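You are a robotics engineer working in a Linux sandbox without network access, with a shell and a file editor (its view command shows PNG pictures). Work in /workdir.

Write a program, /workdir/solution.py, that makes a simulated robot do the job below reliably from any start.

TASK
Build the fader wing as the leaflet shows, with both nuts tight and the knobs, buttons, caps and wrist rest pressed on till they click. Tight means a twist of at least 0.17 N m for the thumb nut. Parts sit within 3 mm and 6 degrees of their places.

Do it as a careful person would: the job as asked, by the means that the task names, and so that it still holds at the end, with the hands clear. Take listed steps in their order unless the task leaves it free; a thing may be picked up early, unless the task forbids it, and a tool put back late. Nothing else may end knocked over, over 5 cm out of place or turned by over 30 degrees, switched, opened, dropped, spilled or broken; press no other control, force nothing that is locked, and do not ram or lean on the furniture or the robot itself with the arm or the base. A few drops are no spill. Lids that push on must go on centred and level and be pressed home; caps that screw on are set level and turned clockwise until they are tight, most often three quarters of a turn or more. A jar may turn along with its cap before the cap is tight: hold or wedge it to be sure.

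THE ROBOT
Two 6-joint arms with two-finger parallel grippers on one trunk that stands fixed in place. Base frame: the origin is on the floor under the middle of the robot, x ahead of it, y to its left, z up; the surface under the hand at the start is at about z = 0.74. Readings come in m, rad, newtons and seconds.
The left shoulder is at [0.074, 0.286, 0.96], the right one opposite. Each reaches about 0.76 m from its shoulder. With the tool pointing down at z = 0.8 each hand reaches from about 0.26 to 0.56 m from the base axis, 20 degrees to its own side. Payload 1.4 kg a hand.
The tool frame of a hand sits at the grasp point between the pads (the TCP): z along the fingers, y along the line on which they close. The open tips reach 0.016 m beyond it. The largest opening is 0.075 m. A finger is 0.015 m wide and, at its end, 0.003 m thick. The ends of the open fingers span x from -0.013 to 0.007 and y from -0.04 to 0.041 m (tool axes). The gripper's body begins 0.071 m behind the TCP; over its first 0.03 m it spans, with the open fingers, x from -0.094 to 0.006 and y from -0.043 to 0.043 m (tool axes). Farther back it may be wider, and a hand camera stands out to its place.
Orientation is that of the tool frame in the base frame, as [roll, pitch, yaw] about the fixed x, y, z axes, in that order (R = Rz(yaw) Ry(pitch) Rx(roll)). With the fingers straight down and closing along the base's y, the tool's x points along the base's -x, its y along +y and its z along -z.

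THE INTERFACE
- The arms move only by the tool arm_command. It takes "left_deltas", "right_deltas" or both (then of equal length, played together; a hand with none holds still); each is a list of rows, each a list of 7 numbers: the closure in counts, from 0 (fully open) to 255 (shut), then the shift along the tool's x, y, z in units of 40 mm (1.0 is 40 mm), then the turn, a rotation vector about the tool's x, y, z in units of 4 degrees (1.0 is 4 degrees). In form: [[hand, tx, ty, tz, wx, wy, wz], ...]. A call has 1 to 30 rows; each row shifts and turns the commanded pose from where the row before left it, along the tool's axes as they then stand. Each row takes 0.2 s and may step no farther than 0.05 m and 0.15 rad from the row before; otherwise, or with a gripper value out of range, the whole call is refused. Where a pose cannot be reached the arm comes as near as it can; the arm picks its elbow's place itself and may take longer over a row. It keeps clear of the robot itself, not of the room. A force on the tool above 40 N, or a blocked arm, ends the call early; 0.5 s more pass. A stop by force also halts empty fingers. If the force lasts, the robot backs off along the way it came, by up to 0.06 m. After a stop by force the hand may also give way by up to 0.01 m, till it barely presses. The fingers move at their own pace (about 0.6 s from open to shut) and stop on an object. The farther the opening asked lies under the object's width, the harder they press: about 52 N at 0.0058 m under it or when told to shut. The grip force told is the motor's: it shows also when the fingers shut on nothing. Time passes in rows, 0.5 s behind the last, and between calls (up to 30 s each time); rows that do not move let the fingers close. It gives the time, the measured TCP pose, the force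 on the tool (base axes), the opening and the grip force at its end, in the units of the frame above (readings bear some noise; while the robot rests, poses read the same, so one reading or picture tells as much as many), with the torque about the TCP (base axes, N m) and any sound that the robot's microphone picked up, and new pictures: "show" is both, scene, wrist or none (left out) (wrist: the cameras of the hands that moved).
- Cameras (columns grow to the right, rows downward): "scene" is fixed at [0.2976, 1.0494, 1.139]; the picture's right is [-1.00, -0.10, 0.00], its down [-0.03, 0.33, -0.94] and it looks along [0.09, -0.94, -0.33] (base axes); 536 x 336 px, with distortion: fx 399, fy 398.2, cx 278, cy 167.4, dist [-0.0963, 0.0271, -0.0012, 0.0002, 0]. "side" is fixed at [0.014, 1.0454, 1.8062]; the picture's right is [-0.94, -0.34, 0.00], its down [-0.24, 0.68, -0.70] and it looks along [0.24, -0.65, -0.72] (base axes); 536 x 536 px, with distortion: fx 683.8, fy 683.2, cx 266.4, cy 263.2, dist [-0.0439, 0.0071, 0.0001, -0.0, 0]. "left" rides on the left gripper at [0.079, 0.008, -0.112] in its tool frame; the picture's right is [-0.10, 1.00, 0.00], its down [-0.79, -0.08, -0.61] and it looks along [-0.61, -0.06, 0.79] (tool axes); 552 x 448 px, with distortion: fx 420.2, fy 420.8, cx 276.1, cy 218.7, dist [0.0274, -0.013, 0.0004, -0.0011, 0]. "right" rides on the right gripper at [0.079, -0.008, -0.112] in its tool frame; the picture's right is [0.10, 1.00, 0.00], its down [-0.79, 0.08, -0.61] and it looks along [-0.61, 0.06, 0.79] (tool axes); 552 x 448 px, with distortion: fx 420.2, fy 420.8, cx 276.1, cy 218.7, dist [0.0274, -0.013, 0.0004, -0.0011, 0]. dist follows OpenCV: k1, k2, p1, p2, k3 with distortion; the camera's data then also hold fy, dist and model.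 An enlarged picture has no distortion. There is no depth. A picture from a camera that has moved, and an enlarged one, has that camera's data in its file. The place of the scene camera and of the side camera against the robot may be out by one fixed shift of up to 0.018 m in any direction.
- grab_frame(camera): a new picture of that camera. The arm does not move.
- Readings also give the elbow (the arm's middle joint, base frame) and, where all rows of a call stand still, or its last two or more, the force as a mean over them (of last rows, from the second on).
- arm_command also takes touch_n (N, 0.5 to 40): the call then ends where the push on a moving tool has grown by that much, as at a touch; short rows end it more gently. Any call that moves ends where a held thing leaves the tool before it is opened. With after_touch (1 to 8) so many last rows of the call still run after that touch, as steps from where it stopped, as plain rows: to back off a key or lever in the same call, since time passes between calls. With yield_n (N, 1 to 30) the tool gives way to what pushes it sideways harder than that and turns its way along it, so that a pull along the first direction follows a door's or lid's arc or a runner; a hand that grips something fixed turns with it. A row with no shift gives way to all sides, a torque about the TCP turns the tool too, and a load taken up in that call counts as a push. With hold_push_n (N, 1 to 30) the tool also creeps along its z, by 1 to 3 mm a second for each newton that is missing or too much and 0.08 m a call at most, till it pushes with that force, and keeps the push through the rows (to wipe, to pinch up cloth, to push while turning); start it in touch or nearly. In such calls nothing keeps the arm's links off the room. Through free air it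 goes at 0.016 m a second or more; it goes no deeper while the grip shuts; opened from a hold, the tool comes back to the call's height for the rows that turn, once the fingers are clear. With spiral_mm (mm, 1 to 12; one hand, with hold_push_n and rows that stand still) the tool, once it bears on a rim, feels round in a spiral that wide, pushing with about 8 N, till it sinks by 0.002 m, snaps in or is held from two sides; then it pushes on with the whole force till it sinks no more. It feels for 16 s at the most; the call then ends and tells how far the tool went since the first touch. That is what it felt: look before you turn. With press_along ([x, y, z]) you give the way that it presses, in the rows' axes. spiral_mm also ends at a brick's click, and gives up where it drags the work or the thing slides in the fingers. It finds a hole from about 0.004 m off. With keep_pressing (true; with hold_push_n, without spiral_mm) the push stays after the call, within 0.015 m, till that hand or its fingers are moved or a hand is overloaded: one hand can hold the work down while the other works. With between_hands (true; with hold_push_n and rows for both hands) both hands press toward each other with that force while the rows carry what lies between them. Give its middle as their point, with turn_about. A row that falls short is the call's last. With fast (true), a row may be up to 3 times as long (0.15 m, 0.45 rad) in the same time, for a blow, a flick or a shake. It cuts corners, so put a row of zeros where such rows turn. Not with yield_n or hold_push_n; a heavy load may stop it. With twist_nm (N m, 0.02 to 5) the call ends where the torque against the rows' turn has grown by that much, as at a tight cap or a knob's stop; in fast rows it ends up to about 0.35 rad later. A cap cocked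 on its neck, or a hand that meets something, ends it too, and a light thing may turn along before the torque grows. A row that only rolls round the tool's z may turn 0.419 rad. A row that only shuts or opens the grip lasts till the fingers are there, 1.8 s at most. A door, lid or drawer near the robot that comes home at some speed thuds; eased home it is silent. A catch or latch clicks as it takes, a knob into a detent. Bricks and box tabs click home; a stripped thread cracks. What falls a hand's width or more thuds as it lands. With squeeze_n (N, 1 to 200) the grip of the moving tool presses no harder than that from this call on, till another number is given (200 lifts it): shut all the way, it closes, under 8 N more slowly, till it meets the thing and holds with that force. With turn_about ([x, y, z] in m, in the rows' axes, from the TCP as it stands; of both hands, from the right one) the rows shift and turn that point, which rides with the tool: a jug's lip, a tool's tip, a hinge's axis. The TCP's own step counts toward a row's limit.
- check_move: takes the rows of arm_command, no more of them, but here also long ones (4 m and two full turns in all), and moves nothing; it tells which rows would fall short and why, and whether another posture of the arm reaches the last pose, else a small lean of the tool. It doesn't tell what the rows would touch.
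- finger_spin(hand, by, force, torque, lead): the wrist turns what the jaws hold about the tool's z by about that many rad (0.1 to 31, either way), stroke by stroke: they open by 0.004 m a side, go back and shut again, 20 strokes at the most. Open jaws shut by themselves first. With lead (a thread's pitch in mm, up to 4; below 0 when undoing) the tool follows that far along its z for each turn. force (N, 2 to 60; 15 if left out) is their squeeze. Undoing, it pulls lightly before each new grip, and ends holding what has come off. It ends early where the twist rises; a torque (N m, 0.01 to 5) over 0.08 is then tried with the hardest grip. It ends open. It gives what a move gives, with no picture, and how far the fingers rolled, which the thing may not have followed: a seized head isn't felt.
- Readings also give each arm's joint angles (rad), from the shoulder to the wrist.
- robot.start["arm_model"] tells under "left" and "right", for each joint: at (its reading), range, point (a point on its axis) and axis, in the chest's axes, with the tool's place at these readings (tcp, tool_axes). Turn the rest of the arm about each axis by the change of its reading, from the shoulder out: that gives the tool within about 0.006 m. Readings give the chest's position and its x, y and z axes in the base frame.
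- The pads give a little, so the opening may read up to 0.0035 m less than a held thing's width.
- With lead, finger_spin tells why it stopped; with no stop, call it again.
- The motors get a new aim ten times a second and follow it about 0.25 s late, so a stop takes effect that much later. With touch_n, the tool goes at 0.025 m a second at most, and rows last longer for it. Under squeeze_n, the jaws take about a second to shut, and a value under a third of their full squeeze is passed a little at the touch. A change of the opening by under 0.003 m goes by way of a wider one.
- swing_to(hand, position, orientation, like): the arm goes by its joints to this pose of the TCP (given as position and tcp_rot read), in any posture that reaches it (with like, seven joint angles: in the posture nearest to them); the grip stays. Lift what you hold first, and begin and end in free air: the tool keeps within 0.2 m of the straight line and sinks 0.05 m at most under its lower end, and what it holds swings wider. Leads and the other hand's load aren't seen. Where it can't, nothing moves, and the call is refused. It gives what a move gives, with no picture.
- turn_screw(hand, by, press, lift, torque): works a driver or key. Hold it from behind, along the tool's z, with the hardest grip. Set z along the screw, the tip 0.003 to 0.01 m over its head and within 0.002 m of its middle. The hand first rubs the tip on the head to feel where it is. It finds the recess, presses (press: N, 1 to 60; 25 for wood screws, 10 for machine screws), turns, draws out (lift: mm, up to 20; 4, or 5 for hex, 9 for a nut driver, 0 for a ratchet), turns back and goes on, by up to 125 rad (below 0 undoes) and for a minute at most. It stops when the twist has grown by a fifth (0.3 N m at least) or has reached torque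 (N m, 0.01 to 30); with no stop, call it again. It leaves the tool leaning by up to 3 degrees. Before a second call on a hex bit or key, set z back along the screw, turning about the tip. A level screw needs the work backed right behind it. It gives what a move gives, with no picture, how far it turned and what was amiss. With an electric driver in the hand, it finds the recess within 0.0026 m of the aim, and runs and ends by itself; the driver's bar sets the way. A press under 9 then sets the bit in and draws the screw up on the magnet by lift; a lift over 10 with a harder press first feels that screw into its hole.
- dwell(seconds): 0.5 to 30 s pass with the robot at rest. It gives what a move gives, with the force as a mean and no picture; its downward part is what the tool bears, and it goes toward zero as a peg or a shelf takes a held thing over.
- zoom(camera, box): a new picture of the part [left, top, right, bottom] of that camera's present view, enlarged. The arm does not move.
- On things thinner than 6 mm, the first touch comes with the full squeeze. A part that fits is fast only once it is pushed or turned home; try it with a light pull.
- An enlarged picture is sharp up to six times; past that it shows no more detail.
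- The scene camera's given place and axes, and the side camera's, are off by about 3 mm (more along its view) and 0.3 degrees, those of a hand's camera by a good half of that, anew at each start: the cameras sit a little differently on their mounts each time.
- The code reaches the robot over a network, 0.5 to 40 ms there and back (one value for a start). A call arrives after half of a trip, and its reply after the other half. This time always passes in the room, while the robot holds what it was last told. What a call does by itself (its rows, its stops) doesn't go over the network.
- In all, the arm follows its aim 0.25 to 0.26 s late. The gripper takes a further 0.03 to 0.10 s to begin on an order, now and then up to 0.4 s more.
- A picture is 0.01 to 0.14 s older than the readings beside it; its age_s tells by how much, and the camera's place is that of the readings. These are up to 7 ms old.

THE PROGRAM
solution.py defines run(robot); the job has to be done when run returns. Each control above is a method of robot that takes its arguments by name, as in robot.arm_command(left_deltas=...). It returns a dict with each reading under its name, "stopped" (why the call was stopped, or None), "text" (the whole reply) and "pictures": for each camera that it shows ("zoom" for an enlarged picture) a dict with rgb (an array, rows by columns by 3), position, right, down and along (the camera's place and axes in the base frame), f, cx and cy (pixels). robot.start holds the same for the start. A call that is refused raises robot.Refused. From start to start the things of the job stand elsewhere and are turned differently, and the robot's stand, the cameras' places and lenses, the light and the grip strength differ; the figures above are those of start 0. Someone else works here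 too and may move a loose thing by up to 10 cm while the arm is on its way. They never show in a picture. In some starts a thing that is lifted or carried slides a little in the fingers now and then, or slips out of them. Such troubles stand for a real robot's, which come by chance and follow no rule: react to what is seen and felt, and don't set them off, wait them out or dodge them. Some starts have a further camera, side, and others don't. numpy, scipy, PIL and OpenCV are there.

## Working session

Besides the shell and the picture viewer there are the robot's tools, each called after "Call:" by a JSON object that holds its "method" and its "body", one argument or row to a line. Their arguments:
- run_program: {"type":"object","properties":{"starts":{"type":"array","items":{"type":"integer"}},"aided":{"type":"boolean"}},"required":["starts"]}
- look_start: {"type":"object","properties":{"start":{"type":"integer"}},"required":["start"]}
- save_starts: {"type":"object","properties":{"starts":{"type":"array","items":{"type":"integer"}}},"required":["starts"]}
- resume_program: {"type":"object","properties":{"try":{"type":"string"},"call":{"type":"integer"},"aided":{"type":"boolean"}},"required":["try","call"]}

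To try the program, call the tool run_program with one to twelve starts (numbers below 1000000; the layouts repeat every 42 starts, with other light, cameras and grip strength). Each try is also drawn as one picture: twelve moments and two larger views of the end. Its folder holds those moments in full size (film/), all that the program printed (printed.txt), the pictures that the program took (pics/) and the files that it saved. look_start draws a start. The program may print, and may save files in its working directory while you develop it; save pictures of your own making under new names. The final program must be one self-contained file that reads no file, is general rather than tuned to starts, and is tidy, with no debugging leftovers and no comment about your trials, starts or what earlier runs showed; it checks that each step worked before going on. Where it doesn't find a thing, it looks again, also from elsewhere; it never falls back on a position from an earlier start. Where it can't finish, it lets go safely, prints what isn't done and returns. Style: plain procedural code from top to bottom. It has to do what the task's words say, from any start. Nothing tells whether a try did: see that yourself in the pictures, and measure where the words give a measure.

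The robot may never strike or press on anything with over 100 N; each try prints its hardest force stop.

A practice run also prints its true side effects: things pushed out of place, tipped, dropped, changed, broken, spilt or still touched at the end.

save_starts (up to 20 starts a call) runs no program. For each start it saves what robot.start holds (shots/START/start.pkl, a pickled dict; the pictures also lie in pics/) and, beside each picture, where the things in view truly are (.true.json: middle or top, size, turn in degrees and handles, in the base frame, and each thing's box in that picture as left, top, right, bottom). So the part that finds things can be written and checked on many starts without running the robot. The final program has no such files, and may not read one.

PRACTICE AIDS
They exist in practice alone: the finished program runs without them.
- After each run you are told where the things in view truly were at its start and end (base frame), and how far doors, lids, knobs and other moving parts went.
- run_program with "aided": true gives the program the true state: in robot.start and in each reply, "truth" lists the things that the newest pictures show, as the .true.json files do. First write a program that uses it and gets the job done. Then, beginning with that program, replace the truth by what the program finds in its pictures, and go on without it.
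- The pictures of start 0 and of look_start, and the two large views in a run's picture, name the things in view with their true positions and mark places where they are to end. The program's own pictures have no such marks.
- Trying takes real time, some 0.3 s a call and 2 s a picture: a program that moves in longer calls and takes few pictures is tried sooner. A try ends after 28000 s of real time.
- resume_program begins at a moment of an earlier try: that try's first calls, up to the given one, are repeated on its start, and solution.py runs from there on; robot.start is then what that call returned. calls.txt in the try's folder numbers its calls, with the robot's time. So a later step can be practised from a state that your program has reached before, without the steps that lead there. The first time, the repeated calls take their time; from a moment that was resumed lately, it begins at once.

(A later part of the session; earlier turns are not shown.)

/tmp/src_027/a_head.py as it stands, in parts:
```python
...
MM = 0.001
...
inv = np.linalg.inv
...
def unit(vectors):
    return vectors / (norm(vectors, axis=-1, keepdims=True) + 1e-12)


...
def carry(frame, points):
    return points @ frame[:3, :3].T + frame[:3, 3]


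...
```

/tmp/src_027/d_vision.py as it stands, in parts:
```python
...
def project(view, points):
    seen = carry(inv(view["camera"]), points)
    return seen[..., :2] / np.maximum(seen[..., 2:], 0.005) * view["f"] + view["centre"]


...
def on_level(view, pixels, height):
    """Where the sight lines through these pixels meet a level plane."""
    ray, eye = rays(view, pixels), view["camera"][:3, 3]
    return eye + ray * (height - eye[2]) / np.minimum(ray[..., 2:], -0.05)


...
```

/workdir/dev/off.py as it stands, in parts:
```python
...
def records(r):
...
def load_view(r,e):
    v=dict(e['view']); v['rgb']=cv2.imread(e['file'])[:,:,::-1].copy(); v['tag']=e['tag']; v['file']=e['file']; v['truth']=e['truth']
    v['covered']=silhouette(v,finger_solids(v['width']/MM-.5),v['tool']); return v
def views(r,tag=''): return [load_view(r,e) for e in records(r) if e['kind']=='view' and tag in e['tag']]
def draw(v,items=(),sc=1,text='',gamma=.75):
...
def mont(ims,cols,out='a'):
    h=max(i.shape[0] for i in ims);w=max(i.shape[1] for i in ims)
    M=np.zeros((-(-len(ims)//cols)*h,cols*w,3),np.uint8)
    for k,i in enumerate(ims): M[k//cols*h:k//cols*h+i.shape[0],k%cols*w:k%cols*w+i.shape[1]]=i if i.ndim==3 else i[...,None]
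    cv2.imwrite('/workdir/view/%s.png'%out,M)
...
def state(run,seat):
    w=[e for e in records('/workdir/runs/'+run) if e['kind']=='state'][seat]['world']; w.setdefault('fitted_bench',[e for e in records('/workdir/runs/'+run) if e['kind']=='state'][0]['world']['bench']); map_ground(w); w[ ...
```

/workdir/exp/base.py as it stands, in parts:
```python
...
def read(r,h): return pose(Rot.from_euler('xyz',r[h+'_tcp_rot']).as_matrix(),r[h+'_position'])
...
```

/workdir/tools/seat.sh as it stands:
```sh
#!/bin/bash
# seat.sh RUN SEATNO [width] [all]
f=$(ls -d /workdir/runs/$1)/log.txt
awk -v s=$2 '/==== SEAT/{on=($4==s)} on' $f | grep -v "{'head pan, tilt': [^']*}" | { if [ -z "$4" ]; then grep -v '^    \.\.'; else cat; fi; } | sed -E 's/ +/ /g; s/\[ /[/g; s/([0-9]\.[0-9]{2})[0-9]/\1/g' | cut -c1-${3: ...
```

```bash
cd /workdir && cat dev/off.py | cut -c1-260
```

```text
# offline helpers: exec(open('/workdir/dev/off.py').read())
import os
os.environ['OMP_NUM_THREADS']=os.environ['OPENBLAS_NUM_THREADS']='1'
import glob,pickle,sys,time,json
for _f in sorted(glob.glob('/workdir/src/*.py'))+['/workdir/dev/hooks.py']: exec(compile(open(_f).read(),_f,'exec'))
def note(*a,level=1):
    if level<=VERB: print(*['%.3f'%x if isinstance(x,float) else x for x in a])
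def keep(*a,**k): pass
VERB=0
def rundir(r): return r if '/' in str(r) else sorted(glob.glob('/workdir/runs/%s*'%r))[0]
def records(r):
    out=[]
    with open(rundir(r)+'/log.pkl','rb') as f:
        while True:
            try: out.append(pickle.load(f))
            except (EOFError,pickle.UnpicklingError): break
    F=sorted(glob.glob(rundir(r)+'/pics/*_zoom.png'),key=lambda f:int(os.path.basename(f).split('_')[0])); V=[e for e in out if e['kind']=='view']
    for e,f in zip(V,F[-len(V):] if len(F)>len(V)+1 else F): e['file']=f
    return out
def load_view(r,e):
    v=dict(e['view']); v['rgb']=cv2.imread(e['file'])[:,:,::-1].copy(); v['tag']=e['tag']; v['file']=e['file']; v['truth']=e['truth']
    v['covered']=silhouette(v,finger_solids(v['width']/MM-.5),v['tool']); return v
def views(r,tag=''): return [load_view(r,e) for e in records(r) if e['kind']=='view' and tag in e['tag']]
def draw(v,items=(),sc=1,text='',gamma=.75):
    im=cv2.resize((255*(v['rgb'][:,:,::-1]/255.)**gamma).astype(np.uint8),None,fx=sc,fy=sc,interpolation=cv2.INTER_CUBIC if sc>=1 else cv2.INTER_AREA)
    for shape,T in items:
        P,W=outline(v,shape,T,1500)
        if not len(P): continue
        P=carry(T,P); a,g,w=find_edges(v,P,W@T[:3,:3].T,2)
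        for u,dd,ww in zip(project(v,P),g,w): cv2.circle(im,tuple(((u+.5)*sc*16-8).astype(int)),8,(0,255,255) if ww>0 and abs(dd)<1.2 else (255,0,255),-1,cv2.LINE_AA,4)
    cv2.putText(im,'%s %s'%(v.get('n',''),text),(3,13),cv2.FONT_HERSHEY_SIMPLEX,.45,(0,255,255),1)
    return im
def mont(ims,cols,out='a'):
    h=max(i.shape[0] for i in ims);w=max(i.shape[1] for i in ims)
    M=np.zeros((-(-len(ims)//cols)*h,cols*w,3),np.uint8)
    for k,i in enumerate(ims): M[k//cols*h:k//cols*h+i.shape[0],k%cols*w:k%cols*w+i.shape[1]]=i if i.ndim==3 else i[...,None]
    cv2.imwrite('/workdir/view/%s.png'%out,M)
def fitparams(fn,P,V,fixed=(),reaches=(8,6,4,3,2.5,2.5),slack=(.02,.02,.02,.1,.1,.1),hold=.5):
    names=[k for k in P if k not in fixed]
    for reach in reaches:
        So,Ma=fn(P); m=make_shape(So,Ma); V0=np.vstack(list(So)+list(Ma)); D=[]
        for k in names:
            So,Ma=fn({**P,k:P[k]+.01}); D.append((np.vstack(list(So)+list(Ma))-V0)/.01*MM)
        D=np.stack(D,2); A=np.eye(len(names))*hold*reach**2; b=np.zeros(len(names)); sc=[]
        for v in V:
            d=norm(v['T'][:3,3]-v['camera'][:3,3])/v['f']
            v['T'],s=track(v,m,v['T'],(reach+2)*d,slack,1000); sc.append(s); T=v['T']
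            Q,W=outline(v,m,T,2000); e,f=v['dev_edge']; Q=carry(T,Q)
            a,g,w=find_edges(v,Q,W@T[:3,:3].T,reach); G=pixel_rates(v,Q,a); W=np.sqrt(w/(1+(g/(reach*.4))**2)**2)
            Dp=D[m['index'][e,0]]*f[:,None,None]+D[m['index'][e,1]]*(1-f[:,None,None])
            J=np.c_[G,np.cross(Q-Q.mean(0),G)]*W[:,None]; K=np.einsum('ij,ijk->ik',G@T[:3,:3],Dp)*W[:,None]
            K-=J@np.linalg.lstsq(J,K,rcond=1e-4)[0]; A+=K.T@K; b+=K.T@(g*W)
        for k,dx in zip(names,np.linalg.solve(A,b)): P[k]+=dx
    print({k:round(float(v),2) for k,v in P.items()}); print([round(float(s),2) for s in sc])
    return make_shape(*fn(P))
def oldviews(r,tag=''):
    L=pickle.load(open(rundir(r)+'/log.pkl','rb')); out=[]
    for e in L['log']:
        if e['kind']=='pic' and tag in e['tag'] and e['cam'] in('left','right') and 'dist' not in e['p']:
            p=e['p'];h=e['cam'];C=camera_pose(p);T=C@inv(inv(read_pose(L['start'],h))@camera_pose(L['start']['pictures'][h]))
            v=dict(rgb=p['rgb'],f=p['f'],centre=np.array([p['cx'],p['cy']]),camera=C,tool=T,tag=e['tag'],n=e['n'],truth=L['start']['truth'])
            v['covered']=silhouette(v,finger_solids(e['r'][h+'_gripper_width']/MM-.5),T); out.append(v)
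    return out
def worldof(r): return [e for e in records(r) if e['kind']=='world'][0]
R15=['015_start%d'%k for k in(0,2,4,5,6,11,16,18)]

def state(run,seat):
    w=[e for e in records('/workdir/runs/'+run) if e['kind']=='state'][seat]['world']; w.setdefault('fitted_bench',[e for e in records('/workdir/runs/'+run) if e['kind']=='state'][0]['world']['bench']); map_ground(w); w['assembly']=assembly_shape(w); return w
```

```bash
cd /workdir && cat > /tmp/t1.py <<'E'
exec(open('/workdir/dev/off.py').read())
run='027_start93'; w=state(run,18); R=records('/workdir/runs/'+run)
for n,px in ((1287,(311,133)),(1301,(181,117)),(1280,(175,137)),(1293,(187,295)),(1263,(337,188)),(1276,(297,200))):
    e=[e for e in R if e['kind']=='view' and e['n']==n][0]; v=load_view(run,e)
    print(n,[ (carry(inv(w['fitted_bench']),on_level(v,np.array(px,float),z))*1000).round(1) for z in (0.741,0.745)])
# other layouts: draw top-down mosaics around the corner
ims=[]
for run in ['027_start%d'%k for k in (47,59,58,86,88,90,92,93)]:
    w=state(run,0); R=records('/workdir/runs/'+run)
    for side in (-1,1):
        best=None
        for e in R:
            if e['kind']=='view' and e['tag'] in('survey','again','cal'):
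                v=dict(e['view']); p=carry(w['fitted_bench'],np.array([.21,.21*side,-.008])); u=project(v,p)
                if v['f']<500 and 40<u[0]<510 and 30<u[1]<200:
                    s=unit(v['camera'][:3,3]-p)[2]
                    if best is None or s>best[0]: best=(s,e)
        if best:
            v=load_view(run,best[1]); g=np.stack(np.meshgrid(np.arange(140,340),np.arange(140,340)*side,[-8]),-1)[:,:,0]*MM
            im=cv2.remap(v['rgb'][:,:,::-1].copy(),np.float32(project(v,carry(w['fitted_bench'],g))),None,cv2.INTER_LINEAR)
            cv2.rectangle(im,(195-140,-1),(300,220-140),(0,0,255),1); cv2.putText(im,run[9:]+' %d'%side,(3,190),0,.45,(0,255,255),1); ims.append(im)
mont(ims,8)
E
python3 /tmp/t1.py
```

```text
1287 [array([ 213. , -194.1,   -8. ]), array([ 211.2, -193.2,   -4. ])]
1301 [array([ 215.3, -192.1,   -8. ]), array([ 213.6, -193.2,   -4. ])]
1280 [array([ 217.2, -192.2,   -8. ]), array([ 215.5, -193.3,   -4. ])]
1293 [array([ 217.4, -190.9,   -8. ]), array([ 215.3, -193.5,   -4. ])]
1263 [array([ 223.7, -185.2,   -8. ]), array([ 215.2, -193.8,   -4. ])]
1276 [array([ 223.9, -171.3,   -8. ]), array([ 217.9, -182.7,   -4. ])]
```

View /workdir/view/a.png

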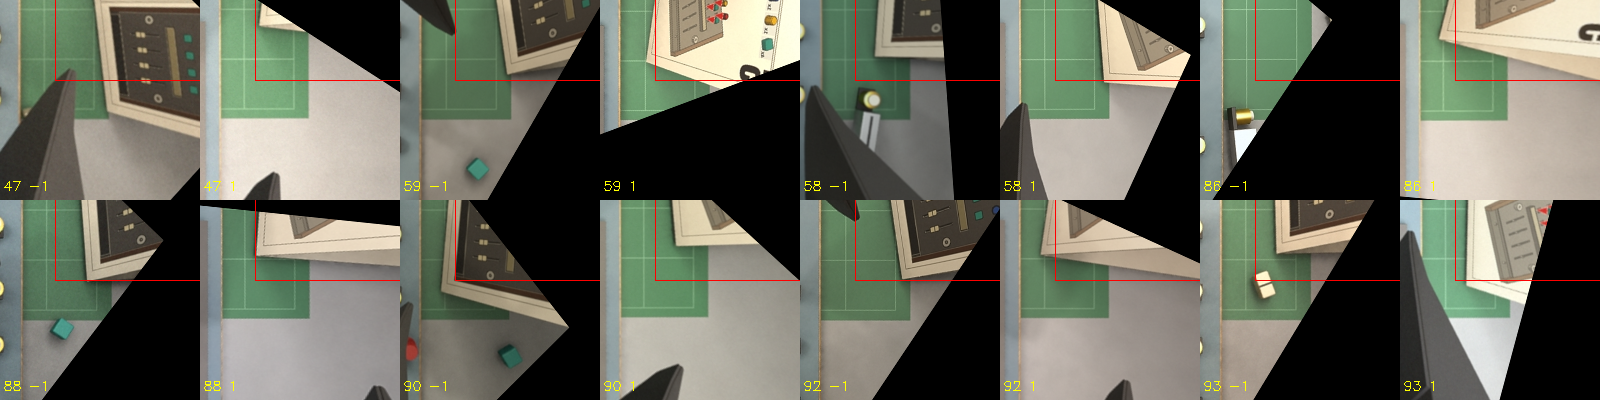

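```bash
cd /workdir && cat src/d_vision.py src/e_moves.py; sed -n 20,82p src/a_head.py | grep "^def \|^[A-Z]"
```

```text
# ---------------------------------------------------------------- fitting shapes to pictures

MAP_CORNER, MAP_SIZE = np.array([0.0, -0.8]), np.array([900, 1700])     # of the maps of heights, in m and in mm


def map_at(heights, points):
    cells = np.clip(np.rint((points[..., :2] - MAP_CORNER) / MM), 0, MAP_SIZE - 1).astype(int)
    return heights[cells[..., 1], cells[..., 0]]


def screened(heights, eye, points):
    """Which of these points lie behind something higher, as seen from the eye."""
    sight = points[:, None] + unit(eye - points)[:, None] * np.geomspace(5, 150, 36)[:, None] * MM
    tops = map_at(heights, sight)
    return ((sight[..., 2] < tops) & (tops > points[:, 2].min(initial=1) + 0.006)).any(1)


def project(view, points):
    seen = carry(inv(view["camera"]), points)
    return seen[..., :2] / np.maximum(seen[..., 2:], 0.005) * view["f"] + view["centre"]


def rays(view, pixels):
    flat = (np.asarray(pixels, float) - view["centre"]) / view["f"]
    return unit(np.concatenate([flat, np.ones_like(flat[..., :1])], axis=-1) @ view["camera"][:3, :3].T)


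def on_level(view, pixels, height):
    """Where the sight lines through these pixels meet a level plane."""
    ray, eye = rays(view, pixels), view["camera"][:3, 3]
    return eye + ray * (height - eye[2]) / np.minimum(ray[..., 2:], -0.05)


def silhouette(view, solids, frame):
    mask = np.zeros(view["rgb"].shape[:2], np.uint8)
    for solid in solids:
        corners = np.clip(project(view, carry(frame, solid * MM)), -3e4, 3e4)
        cv2.fillConvexPoly(mask, cv2.convexHull(corners.astype(np.int32)), 1)
    return mask > 0


def in_view(view, points, border=4):
    pixels = project(view, points)
    inside = ((pixels > border) & (pixels < np.array(view["rgb"].shape[1::-1]) - border - 1)).all(1)
    columns, rows = (pixels * inside[:, None]).astype(int).T
    return inside & ~view["covered"][rows, columns]


def look(arm, point=None, span=None):
    """A picture from the arm's camera: its whole view, or enlarged to show span metres around a point."""
    lens = arm["lens"]
    size = np.array(lens["rgb"].shape[1::-1])
    middle, half = size / 2, size / 2
    if point is not None:
        seen = carry(inv(tool_pose(arm) @ arm["mount"]), point)
        half = half * np.clip(lens["f"] * span / seen[2] / size[1], 1 / 6, 1)
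        middle = np.clip(seen[:2] / seen[2] * lens["f"] + [lens["cx"], lens["cy"]], half, size - half)
    corners = np.clip(np.r_[middle - half, middle + half], 0, np.r_[size, size])
    picture = arm["robot"].zoom(camera=arm["side"], box=corners.tolist())["pictures"]["zoom"]
    joints = solve_chain(shifted(camera_pose(picture) @ inv(arm["read_mount"]), -arm["foot"])) - lost_motion(arm)
    tool = true_pose(arm, joints)
    view = {"rgb": picture["rgb"], "f": picture["f"], "centre": np.array([picture["cx"], picture["cy"]]),
            "joints": joints, "tool": tool, "camera": tool @ arm["mount"]}
    view["covered"] = silhouette(view, finger_solids(arm["width"] / MM - 0.5), tool)
    keep_view(arm, view)  #dev
    return view


def hidden(shape, eye, points):
    """Which of these points the shape's own solids hide from the eye."""
    normals = shape["planes"][:, :3].T
    slope = unit(eye - points).astype(np.float32) @ normals
    slope[np.abs(slope) < 1e-7] = 1e-7
    meet = -(points.astype(np.float32) @ normals + shape["planes"][:, 3] + 0.05 * MM) / slope
    enter = np.maximum.reduceat(np.where(slope < 0, meet, 0), shape["first_planes"], axis=1)
    leave = np.minimum.reduceat(np.where(slope > 0, meet, 9), shape["first_planes"], axis=1)
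    return (np.maximum(enter, 0.4 * MM) < leave).any(1)


def outline(view, shape, frame, count=300, among=True):
    """Points on the edges that a shape shows in a view, and the edges' directions, in the shape's frame."""
    eye = carry(inv(frame), view["camera"][:3, 3])
    facing = ((eye - shape["ends"][:, :1]) * shape["sides"]).sum(2) > 0
    edges = np.flatnonzero(((facing[:, 0] != facing[:, 1]) | (facing[:, 0] & shape["sharp"])) & among)
    starts, ends = shape["ends"][edges].transpose(1, 0, 2)
    lengths = norm(unit(starts - eye) - unit(ends - eye), axis=1) * view["f"] + 1e-9
    along = np.cumsum(lengths)
    marks = np.arange(0.5, lengths.sum(), 3.0)
    edge = np.searchsorted(along, marks)
    ways = (starts - ends)[edge]
    points = ends[edge] + ways * ((along[edge] - marks) / lengths[edge])[:, None]
    chosen = np.flatnonzero(in_view(view, carry(frame, points)))
    chosen = chosen[::len(chosen) // count + 1]
    chosen = chosen[~hidden(shape, eye, points[chosen])]
    if "heights" in view:
        chosen = chosen[~screened(view["heights"], view["camera"][:3, 3], carry(frame, points[chosen]))]
    view["dev_edge"] = (edges[edge][chosen], ((along[edge] - marks) / lengths[edge])[chosen])  #dev
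    return points[chosen], unit(ways[chosen])


def vivid(image, blur):
    """A smoothed picture with stronger colours, so that shadows count for less."""
    fine, coarse = (cv2.GaussianBlur(image.astype(np.float32), (0, 0), sigma) for sigma in (blur, 1.6 * blur))
    return np.maximum(fine + 1.5 * (coarse - coarse.mean(2, keepdims=True)), 0)


def find_edges(view, points, ways, reach):
    """Looks across each expected edge: the way across, the pixels to the edge found and its weight."""
    if "smooth" not in view:
        view["smooth"] = vivid(view["rgb"], 0.7)
    pixels = project(view, points)
    along = unit(project(view, points + 0.1 * MM * ways) - pixels)
    across = along[:, ::-1] * [1, -1]
    steps = np.arange(-reach - 1.5, reach + 1.6, 0.5)
    spots = pixels[:, None] + steps[:, None] * across[:, None]
    profile = sum(cv2.remap(view["smooth"], (spots + aside * along[:, None]).astype(np.float32), None,
                            cv2.INTER_LINEAR, borderMode=cv2.BORDER_REPLICATE) for aside in (-1.5, 0, 1.5)) / 3
    contrast = norm(profile[:, 4:] - profile[:, :-4], axis=2) / (profile.mean((1, 2)) + 25)[:, None]
    peaks = (contrast[:, 1:-1] >= contrast[:, 2:]) & (contrast[:, 1:-1] > np.maximum(contrast[:, :-2], 0.06))
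    best = (peaks * np.sqrt(contrast[:, 1:-1]) * np.exp(-(steps[3:-3] / reach) ** 2)).argmax(1)
    rows = np.arange(len(best))
    before, top, after = (contrast[rows, best + k] for k in range(3))
    weights = peaks[rows, best] * np.minimum(top / 0.25, 1)
    gaps = steps[best + 3] + 0.25 * (before - after) / (before - 2 * top + after - 1e-9)
    return across, np.where(weights > 0, gaps, 0), weights


def pixel_rates(view, points, across):
    """How many pixels each point moves across its edge for a metre of shift."""
    seen = carry(inv(view["camera"]), points)
    rates = np.c_[across, -(across * seen[:, :2]).sum(1) / seen[:, 2]] * (view["f"] / seen[:, 2:])
    return rates @ view["camera"][:3, :3].T


def track(view, shape, guess, reach, slack=(0.02, 0.02, 0.02, 0.1, 0.1, 0.1), count=300):
    """Moves a shape until its edges lie on the picture's, from up to reach metres off.

    slack tells how far the guess may be out, along and about the base axes.
    Gives the pose and the share of the edges that were found there.
    """
    frame = guess
    pixels = np.clip(reach * view["f"] / norm(guess[:3, 3] - view["camera"][:3, 3]), 3, 40)
    for stage, width in enumerate(np.r_[np.geomspace(pixels, 2.5, int(3 * np.log(pixels / 2.5)) + 2), 2.5]):
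        if stage % 2 == 0:
            samples, ways = outline(view, shape, frame, count)
        if len(samples) < 12:
            return guess, 0.0
        points = carry(frame, samples)
        across, gaps, weights = find_edges(view, points, ways @ frame[:3, :3].T, width)
        rates = pixel_rates(view, points, across)
        rates = np.c_[rates, np.cross(points - frame[:3, 3], rates)]
        hold, drift, step = (width / np.array(slack)) ** 2, np.r_[difference(guess, frame)], np.zeros(6)
        for share in (1, 0.6, 0.35, 0.25):
            trust = weights / (1 + ((gaps - rates @ step) / (width * share)) ** 2) ** 2
            step = np.linalg.solve(rates.T * trust @ rates + np.diag(hold), rates.T @ (trust * gaps) - hold * drift)
        frame = shifted(turned(frame, step[3:], frame[:3, 3]), step[:3])
    return frame, np.mean((weights > 0) & (np.abs(gaps - rates @ step) < 1.2))


def edge_maps(image):
    """For eight directions, how strongly each pixel lies on an edge across that direction."""
    level = np.log(vivid(image, 0.5) + 25)
    right, down = cv2.Sobel(level, -1, 1, 0) / 4, cv2.Sobel(level, -1, 0, 1) / 4
    slopes = [norm(right * np.cos(angle) + down * np.sin(angle), axis=2) for angle in np.arange(8) * np.pi / 8]
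    return [cv2.GaussianBlur(np.clip((slopes[k] - slopes[k - 4]) / 0.3, -0.3, 1).astype(np.float32), (0, 0), 1)
            for k in range(8)]


def slide(view, shape, guesses, reach):
    """Slides each guess over the picture, as a turn of the camera would. Gives the matches, the best first."""
    density = view["f"] / norm(guesses[0][:3, 3] - view["camera"][:3, 3])
    scale = min(0.5, 1.3 / MM / density)
    radius = int(reach * density * scale) + 1
    small = cv2.resize(view["rgb"], None, fx=scale, fy=scale, interpolation=cv2.INTER_AREA)
    maps = [np.pad(layer, (radius, radius + 1)) for layer in edge_maps(small)]
    matches = []
    for guess in guesses:
        samples, ways = outline(view, shape, guess, 600 if len(shape["marks"]) > 2 else 100)
        pixels = project(view, carry(guess, samples))
        along = project(view, carry(guess, samples + 0.1 * MM * ways)) - pixels
        layers = np.round(np.arctan2(-along[:, 0], along[:, 1]) / np.pi * 8).astype(int) % 8
        votes = np.zeros((2 * radius + 1,) * 2, np.float32)
        for (column, row), layer in zip((pixels * scale).astype(int), layers):
            votes += maps[layer][row:row + len(votes), column:column + len(votes)]
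        down, right = (np.array(np.unravel_index(votes.argmax(), votes.shape)) - radius) / scale / view["f"]
        matches.append((votes.max() / (len(samples) + 20),
                        turned(guess, view["camera"][:3, :3] @ [-down, right, 0], view["camera"][:3, 3])))
    return [frame for _, frame in sorted(matches, key=lambda match: -match[0])]


# ---------------------------------------------------------------- moving about

def travel(arm, goal, height, obstacles=None):
    """Brings the tool to a pose by way of the given height, drawing it in where obstacles are in the way."""
    arm["base"] = arm["fitted_base"]
    start = tool_pose(arm)
    above = [shifted(tool, Z * max(height - tool[2, 3], 0)) for tool in (start, goal)]
    first, last = (joints_for(arm, tool) for tool in above)
    routes = []
    for detour in ([0, 0, 0], [0.04, 0, 0.03], [-0.05, 0, 0.03], [0, 0, 0.08], [-0.1, 0, 0.08]):
        count = int(norm((last - first) * [1, 1, 1, 0.8, 0.8, 0.6]) / 0.07 + norm(detour) / 0.012) + 1
        poses = []
        for share in np.arange(1, count + 1) / count:
            tool = true_pose(arm, first + (last - first) * share)
            tool[2, 3] = above[0][2, 3] + (above[1][2, 3] - above[0][2, 3]) * share
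            poses.append(shifted(tool, np.multiply(detour, min(4 * share, 4 - 4 * share, 1))))
        room = 1 if obstacles is None else min(clearance(obstacles, hand_at(tool, arm["width"])) for tool in poses)
        routes.append((min(room, 0.015), poses))
        if room > 0.015:
            break
    poses = straight(start, above[0], 0.02) + max(routes, key=lambda route: route[0])[1] + straight(above[1], goal, 0.015)
    arm["parked"] = False
    arrived = drive(arm, [joints_for(arm, tool) for tool in poses])
    renew_aim(arm, arm["aim"])
    return arrived


def park(arm):
    outward = 0.9 if arm["side"] == "left" else -0.25
    goal = pose(pointing_down(outward, 0.2), arm["foot"] + turn(Z * outward) @ [0.27, 0, 0])
    arm["parked"] = arm["parked"] or any(travel(arm, goal, 0.92) for _ in range(3))


def take_arm(world, side):
    """Gives one arm, with the other out of its way."""
    park(world["right" if side == "left" else "left"])
    return world[side]


def viewpoint(arm, point, axes, distance):
    """The tool pose from which the camera sees a point clear of the fingers."""
    return pose(axes, point - axes @ carry(arm["mount"], unit(np.array([0, -0.19, 1])) * distance))


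def leaning(arm, point, yaw, outward, sideways=0.0):
    """Tool axes for work at a point, told in degrees from the way in which the arm reaches for it."""
    return (turn(Z * heading(point - arm["foot"])) @ turn(-Y * outward * DEGREE) @ turn(X * sideways * DEGREE)
            @ pointing_down(yaw * DEGREE))


# ---------------------------------------------------------------- learning an arm's errors

TABLE, BOARD = 0.74, 0.749
SIGHTING_POSTURES = ((0, 15, 0, 0.38), (55, 25, 15, 0.33), (100, 5, -12, 0.24), (35, -8, -20, 0.23),
                     (0, 35, 0, 0.27), (-35, 0, 20, 0.25), (-100, 25, 12, 0.28), (-70, 10, -15, 0.36),
                     (0, 0, 0, 0.21), (80, 40, -45, 0.36), (-80, 40, 45, 0.36))


def flat_on_board(frame):
    return pose(turn(Z * heading(frame[:3, 0])), [*frame[:2, 3], BOARD])


def find_chassis(arm):
    """Searches the table for the chassis. Gives its rough pose, or None."""
    for yaws in (np.arange(-15, 16, 5), np.arange(-180, 180, 5)):
        for y in (0.2, 0.4, 0.0):
            middle = np.array([0.42, y, BOARD])
            travel(arm, overlook(arm, middle, [0.4]), 0.92)
            view = look(arm)
            found, score = search_view(view, CHASSIS, yaws)
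            note("chassis", float(score), found[:3, 3] * 1000, turn_vector(found[:3, :3]) * 1000)
            if score > 0.7:
                arm["sightings"].append((view["joints"], inv(view["camera"]) @ found))
                return fit_arm(arm, flat_on_board(found), 0.05)
    return None


def search_view(view, shape, yaws):
    """Searches a whole view for a large thing that lies flat on the board, at one of these yaws in degrees."""
    middle = on_level(view, view["centre"] - [0, 60], BOARD)
    guesses = [pose(turn(Z * yaw * DEGREE), middle + shift) for shift in block(*[(-0.08, 0, 0.08)] * 2, [0]) for yaw in yaws]
    return best_fit(view, shape, slide(view, shape, guesses, 0.06)[:8], 0.012)


def best_fit(view, shape, guesses, reach):
    found, _ = max((track(view, shape, guess, reach) for guess in guesses), key=lambda fit: fit[1])
    return track(view, shape, found, reach / 4, count=1000)


def fit_arm(arm, chassis, leeway):
    """Finds the joint offsets, foot and camera mount that explain the arm's sightings of the chassis.

    Gives the pose of the chassis, which may be out by leeway metres.
    """
    spread = np.repeat([0.015, 0.05, 0.01, 0.002, 0.01, 0.002, 0.004, leeway, 2 * leeway], [1, 5, 2, 1, 2, 3, 3, 2, 1])

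    def adopt(values):
        arm["offsets"] = values[:6]
        arm["base"] = arm["fitted_base"] = pose(turn([*values[9:11], 0]), arm["foot"] + values[6:9])
        arm["mount"] = arm["read_mount"] @ pose(turn(values[14:17]), values[11:14])
        return chassis @ pose(turn(Z * values[19]), [*values[17:19], 0])

    def misfit(scaled):
        place = adopt(scaled * spread)
        gaps = [difference(place, true_pose(arm, joints) @ arm["mount"] @ seen) for joints, seen in arm["sightings"]]
        return np.r_[scaled, 1.5 * np.arcsinh(np.array(gaps) / [[MM], [0.0045]]).ravel(),
                     carry(arm["mount"], arm["tcp_seen"]).ravel() / (0.25 * MM)]

    result = least_squares(misfit, np.zeros(20), method="lm", xtol=1e-3)
    note("fit_arm", arm["side"], len(arm["sightings"]), result.x * spread * 1000, float(result.fun[20:].std()), level=2)
    return adopt(result.x * spread)


def calibrate(arm, chassis, leeway):
    """Looks at the chassis from many postures and fits the arm to what it sees."""
    views = []
    for yaw, outward, sideways, distance in SIGHTING_POSTURES:
        middle = carry(chassis, Z * 25 * MM)
        choices = [viewpoint(arm, middle, leaning(arm, middle, yaw, outward + more, sideways), distance + farther)
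                   for farther in (0, 0.05, 0.1, 0.15) for more in (0, 10, -10, 20, 30)]
        choices = [tool for tool in choices if reach_margin(arm, tool) > 0.05 and in_open_air(tool)]
        if not choices:
            continue
        travel(arm, choices[0], BOARD + 0.13)
        views.append(view := look(arm))
        doubt = 0.09 if not arm["sightings"] else 0.06 if len(arm["sightings"]) < 3 else 0.02
        eye = view["camera"][:3, 3]
        guesses = [turned(chassis, unit(middle - eye) * roll, eye) for roll in np.linspace(-2, 2, 9) * doubt]
        found, score = best_fit(view, CHASSIS, slide(view, CHASSIS, guesses, doubt)[:3], 0.01)
        note("sighting", float(score), np.r_[difference(chassis, found)] * 1000, level=2)
        if score > 0.68:
            arm["sightings"].append((view["joints"], inv(view["camera"]) @ found))
            chassis = fit_arm(arm, chassis, leeway)
    sight_fingers(arm, views)
    return fit_arm(arm, chassis, leeway)


def sight_fingers(arm, views):
    """Notes where the camera sees the TCP, by the open fingertips, which alone stay dark through all of the views."""
    view = {"rgb": np.max([view["rgb"] for view in views], axis=0), "f": views[0]["f"], "centre": views[0]["centre"],
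            "camera": arm["mount"], "covered": np.zeros_like(views[0]["covered"])}
    seen = pose()
    for reach in (0.004, 0.001):
        seen, score = track(view, OPEN_FINGERTIPS, seen, reach, (0.003,) * 3 + (0.002,) * 3)
    note("fingers", float(score), np.r_[difference(pose(), seen)] * 1000)
    if score > 0.45:
        arm["tcp_seen"] = carry(inv(arm["mount"]), seen[:3, 3])


def in_open_air(tool):
    points = carry(tool, np.array([[0, 40, 16], [0, -40, 16], [-95, 60, -60], [-95, -60, -60], [100, 0, -115]]) * MM)
    return ((points > [0.18, -0.38, BOARD + 0.09]) & (points < [0.57, 0.75, 2])).all()


def overlook(arm, point, distances):
    """A tool pose from which the camera looks down on a point as steeply as it can, or None."""
    for slant, distance in itertools.product(range(0, 50, 7), distances):
        cameras = [leaning(arm, point, roll, slant) for roll in range(0, 360, 15)]
        choices = [pose(axes @ turn(-0.17 * X), point - axes[:, 2] * distance) @ inv(arm["mount"]) for axes in cameras]
        choices = [tool for tool in choices if in_open_air(tool) and reach_margin(arm, tool) > 0.04]
        if choices:
            return min(choices, key=lambda tool: norm(joints_for(arm, tool) - arm["joints"] * [1, 1, 1, 1, 0.5, 0.5]))
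    return None


def pose(rotation=np.eye(3), position=(0, 0, 0)):
def turn(vector):
def turn_vector(rotation):
def unit(vectors):
def swing_between(first, second):
def carry(frame, points):
def shifted(frame, shift):
def turned(frame, vector, pivot):
def difference(first, second):
def straight(first, second, step, angle=0.1):
def heading(vector):
def pointing_down(yaw, pitch=0.0, roll=0.0):
```

```bash
cd /workdir && cat > /tmp/t2.py <<'E'
exec(open('/workdir/dev/off.py').read())
V=views('/workdir/runs/027_start47','cal')
mont([draw(v,[],0.5) for v in V],6)
E
python3 /tmp/t2.py
```

```text
(no output)
```

View /workdir/view/a.png

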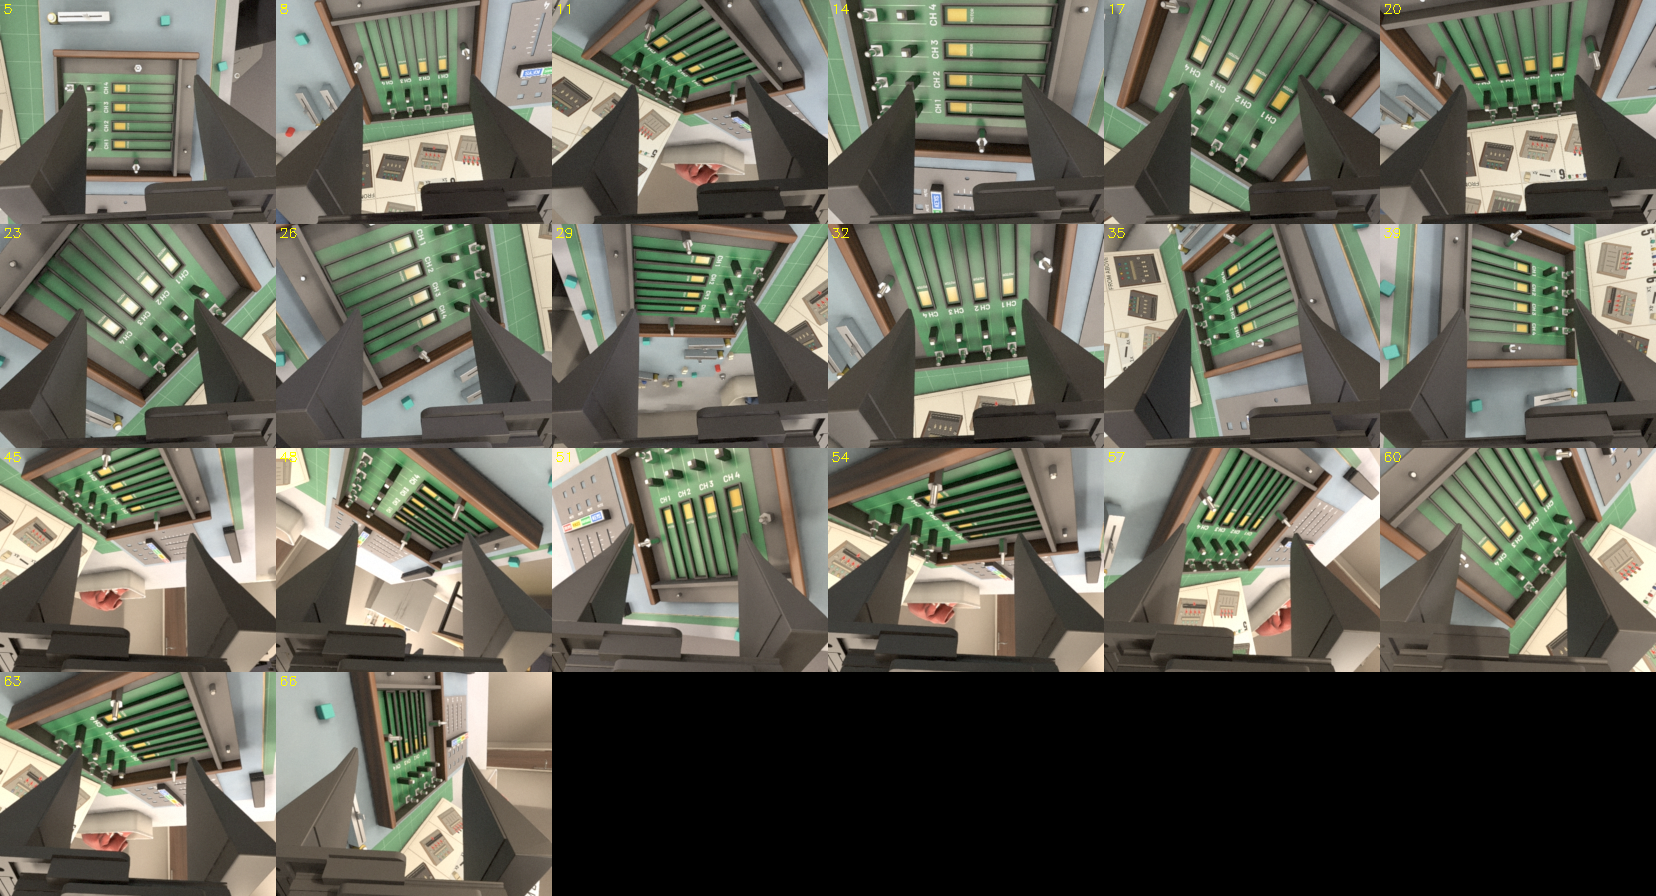

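```bash
cd /workdir && for s in 47 58 88 90 92 93 95 96 98 103; do echo "-- $s"; tools/seat.sh 027_start$s 19 120 | grep "dipped\|felt\|pressed.*snap\|MOVE\|from above\|off " | cut -d' ' -f2- | tr '\n' ';' | cut -c1-1500; echo; done
```

```text
-- 47
MOVE wrist rest left seat_goals 0.41 [283.6 592.2 749.1] z [0. -0. -1.];dipped 0 [-1.2 -0.7 2.5 -0.5 14. 1.9];from above;pressed 6 [-0.3 -2.2 0.3 -3.8 10.5 -2.5] snap;off [0. 0. 0.] True;

-- 58
MOVE wrist rest left seat_goals 0.40 [319.5 397.6 749.1] z [-0. 0. -1.];dipped 0 [0.1 -1. 3.9 6.5 8.9 2.2];off [0. 0. 0.] True;

-- 88
MOVE wrist rest left seat_goals 0.40 [318.5 444.4 749.1] z [0. 0. -1.];dipped 0 [1.5 -1.7 6.6 1.8 14.1 -4.4];felt [1.5 -1.9 6.8 -1.6 4.8 -0.4] ;dipped 1 [1.8 -0.4 6.8 -10.1 0.9 -3. ];felt [1. -1.5 6.9 -9.4 3.1 0.1] ;dipped 2 [-0.5 0.9 2.3 1. 20.2 2.3];pressed 6 [-0.1 -0.4 -5.2 -4.6 11.8 -4.2] snap;off [0. 0. 0.] True;

-- 90
MOVE wrist rest left seat_goals 2.22 [266.4 576.9 746.1] z [0.6 0. -0.8];MOVE wrist rest left board_goals 2.56 [256.8 583.3 753. ] z [-0. 0. -1.];MOVE wrist rest left seat_goals 0.42 [336.1 539.3 749.1] z [0. 0. -1.];dipped 0 [1.6 0.1 7.4 -0.7 5.6 1.8];felt [1.5 -0. 7.4 -2.1 3.9 7.8] ;dipped 1 [1.5 -0.5 7.4 0.9 1.6 -6.1];felt [0.9 -1.2 7. -1.9 1.7 2.7] ;dipped 2 [-2.2 1.4 2.2 -1.8 26.6 1.7];from above;pressed 6 [-0.3 -2.3 -0.1 -5.8 9.2 -5.3] snap;off [0. 0. 0.] True;

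-- 92
MOVE wrist rest left seat_goals 0.37 [251.5 529.4 749.1] z [0. -0. -1.];dipped 0 [1. -1.7 7.3 2.5 5.3 -2.2];felt [0.9 -1.6 7. -0.7 5.5 5.2] ;dipped 1 [0.2 -1.5 7.7 7.4 5.7 -5.7];felt [0.3 -2.3 7.8 3.7 3.6 -6.1] ;dipped 2 [1.8 -0.7 7.4 4.5 6.8 0. ];felt [2.1 -0.7 7.3 0.5 4.3 4.8] ;dipped 3 [0.3 -1.9 8.1 2.8 9.1 -7.1];felt [0. -2.9 7.9 -1.7 9. -1.5] ;dipped 4 [1.7 -0.8 7.7 4.5 8.2 -0.5];felt [1.8 -1.8 7.6 0.5 5.6 -2.1] ;MOVE wrist rest left seat_goals 0.40 [395.6 435.6 749.1] z [-0. 0. -1.];dipped 0 [1.4 -1.3 7.7 -4.4 8.4 -1.7];felt [1.5 -1.6 7.9 -5.8 6.1 4.6] ;dipped 1 [0.3 -3.5 7.7 0.4 -4.1 -5.1];felt [0.6 -2.6 7.7 -3.4 0.6 -3.9] ;dipped 2 [1.1 -1.1 8. -0.5 2.3 -2. ];felt [0.8 -2.8 8. -2.6 -1.1 -0.7] ;dipped 3 [-2.4 0. 4.1 6.7 10.9 -2. ];pressed 13 [-1.7 -0.9 -5.2 -2.8 12.5 -0.7] snap;off [0. 0. 0.] True;

-- 93
MOVE wrist rest left seat_goals 0.40 [312.4 498.3 749.1] z [-0. 0. -1.];dipped 0 [0.3 -0.2 2.9 5.2 14.2 1.7];from above;pressed 6 [-2.2 -1.7 -0.1 -4.9 13.5 3.2] snap;off [0. 0. 0.] True;

-- 95
MOVE wrist rest left seat_goals 0.40 [323.8 454.2 749.1] z [0. 0. -1.];dipped 0 [0.2 0.4 4.3 0.5 12.5 2.8];pressed 6 [0.5 -2.6 -5. -4.3 7.5 -6.7] snap;off [0. 0. 0.] True;

-- 96
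MOVE wrist rest left seat_goals 0.38 [259.8 409.3 749.1] z [-0. 0. -1.];dipped 0 [2.5 -0.1 8.9 2. 5.7 2.8];felt [2.5 -2.2 9.3 0.8 -5.7 3.1] ;dipped 1 [-0.8 0.5 2. 5.9 22.4 -2.3];from above;pressed 6 [0.1 -1. -0.5 1.1 1. -4. ] snap;off [0. 0. 0.] True;

-- 98
MOVE wrist rest left board_goals 3.38 [278.3 524.4 753. ] z [0. 0. -1.];MOVE wrist rest left board_goals 3.25 [290.6 471.1 753. ] z [-0. 0.3 -0.9];MOVE wrist rest left board_goals 2.79 [291.7 451.5 776.4] z [0.1 0. -1. ];MOVE wrist rest left seat_goals 0.45 [387.4 446. 749.1] z [-0. -0. -1.];dipped 0 [0.1 -0.2 4.2 0.4 10.9 3.3];dipped 1 [1.6 -1. 8. 4.8 -9.3 -4.3];felt [0.8 -0.6 -0.8 2.1 8.2 2.2] ;from above;pressed 6 [-2.8 -0.3 1. 0.9 14.8 0.2] snap;off [0. 0. 0.] True;

-- 103
MOVE wrist rest left seat_goals 0.39 [316.4 446.2 749.1] z [0. -0. -1.];dipped 0 [-0.5 1.7 0.3 0.5 16.4 -1.7];pressed 6 [-0.9 -0.6 -3.7 1.3 7.3 -0.8] snap;off [0. 0. 0.] True;
```

```bash
cd /workdir && python3 dev/show.py 3 1.0 027_86:1447,1448,1457,1474,1732,1746
```

```text
(no output)
```

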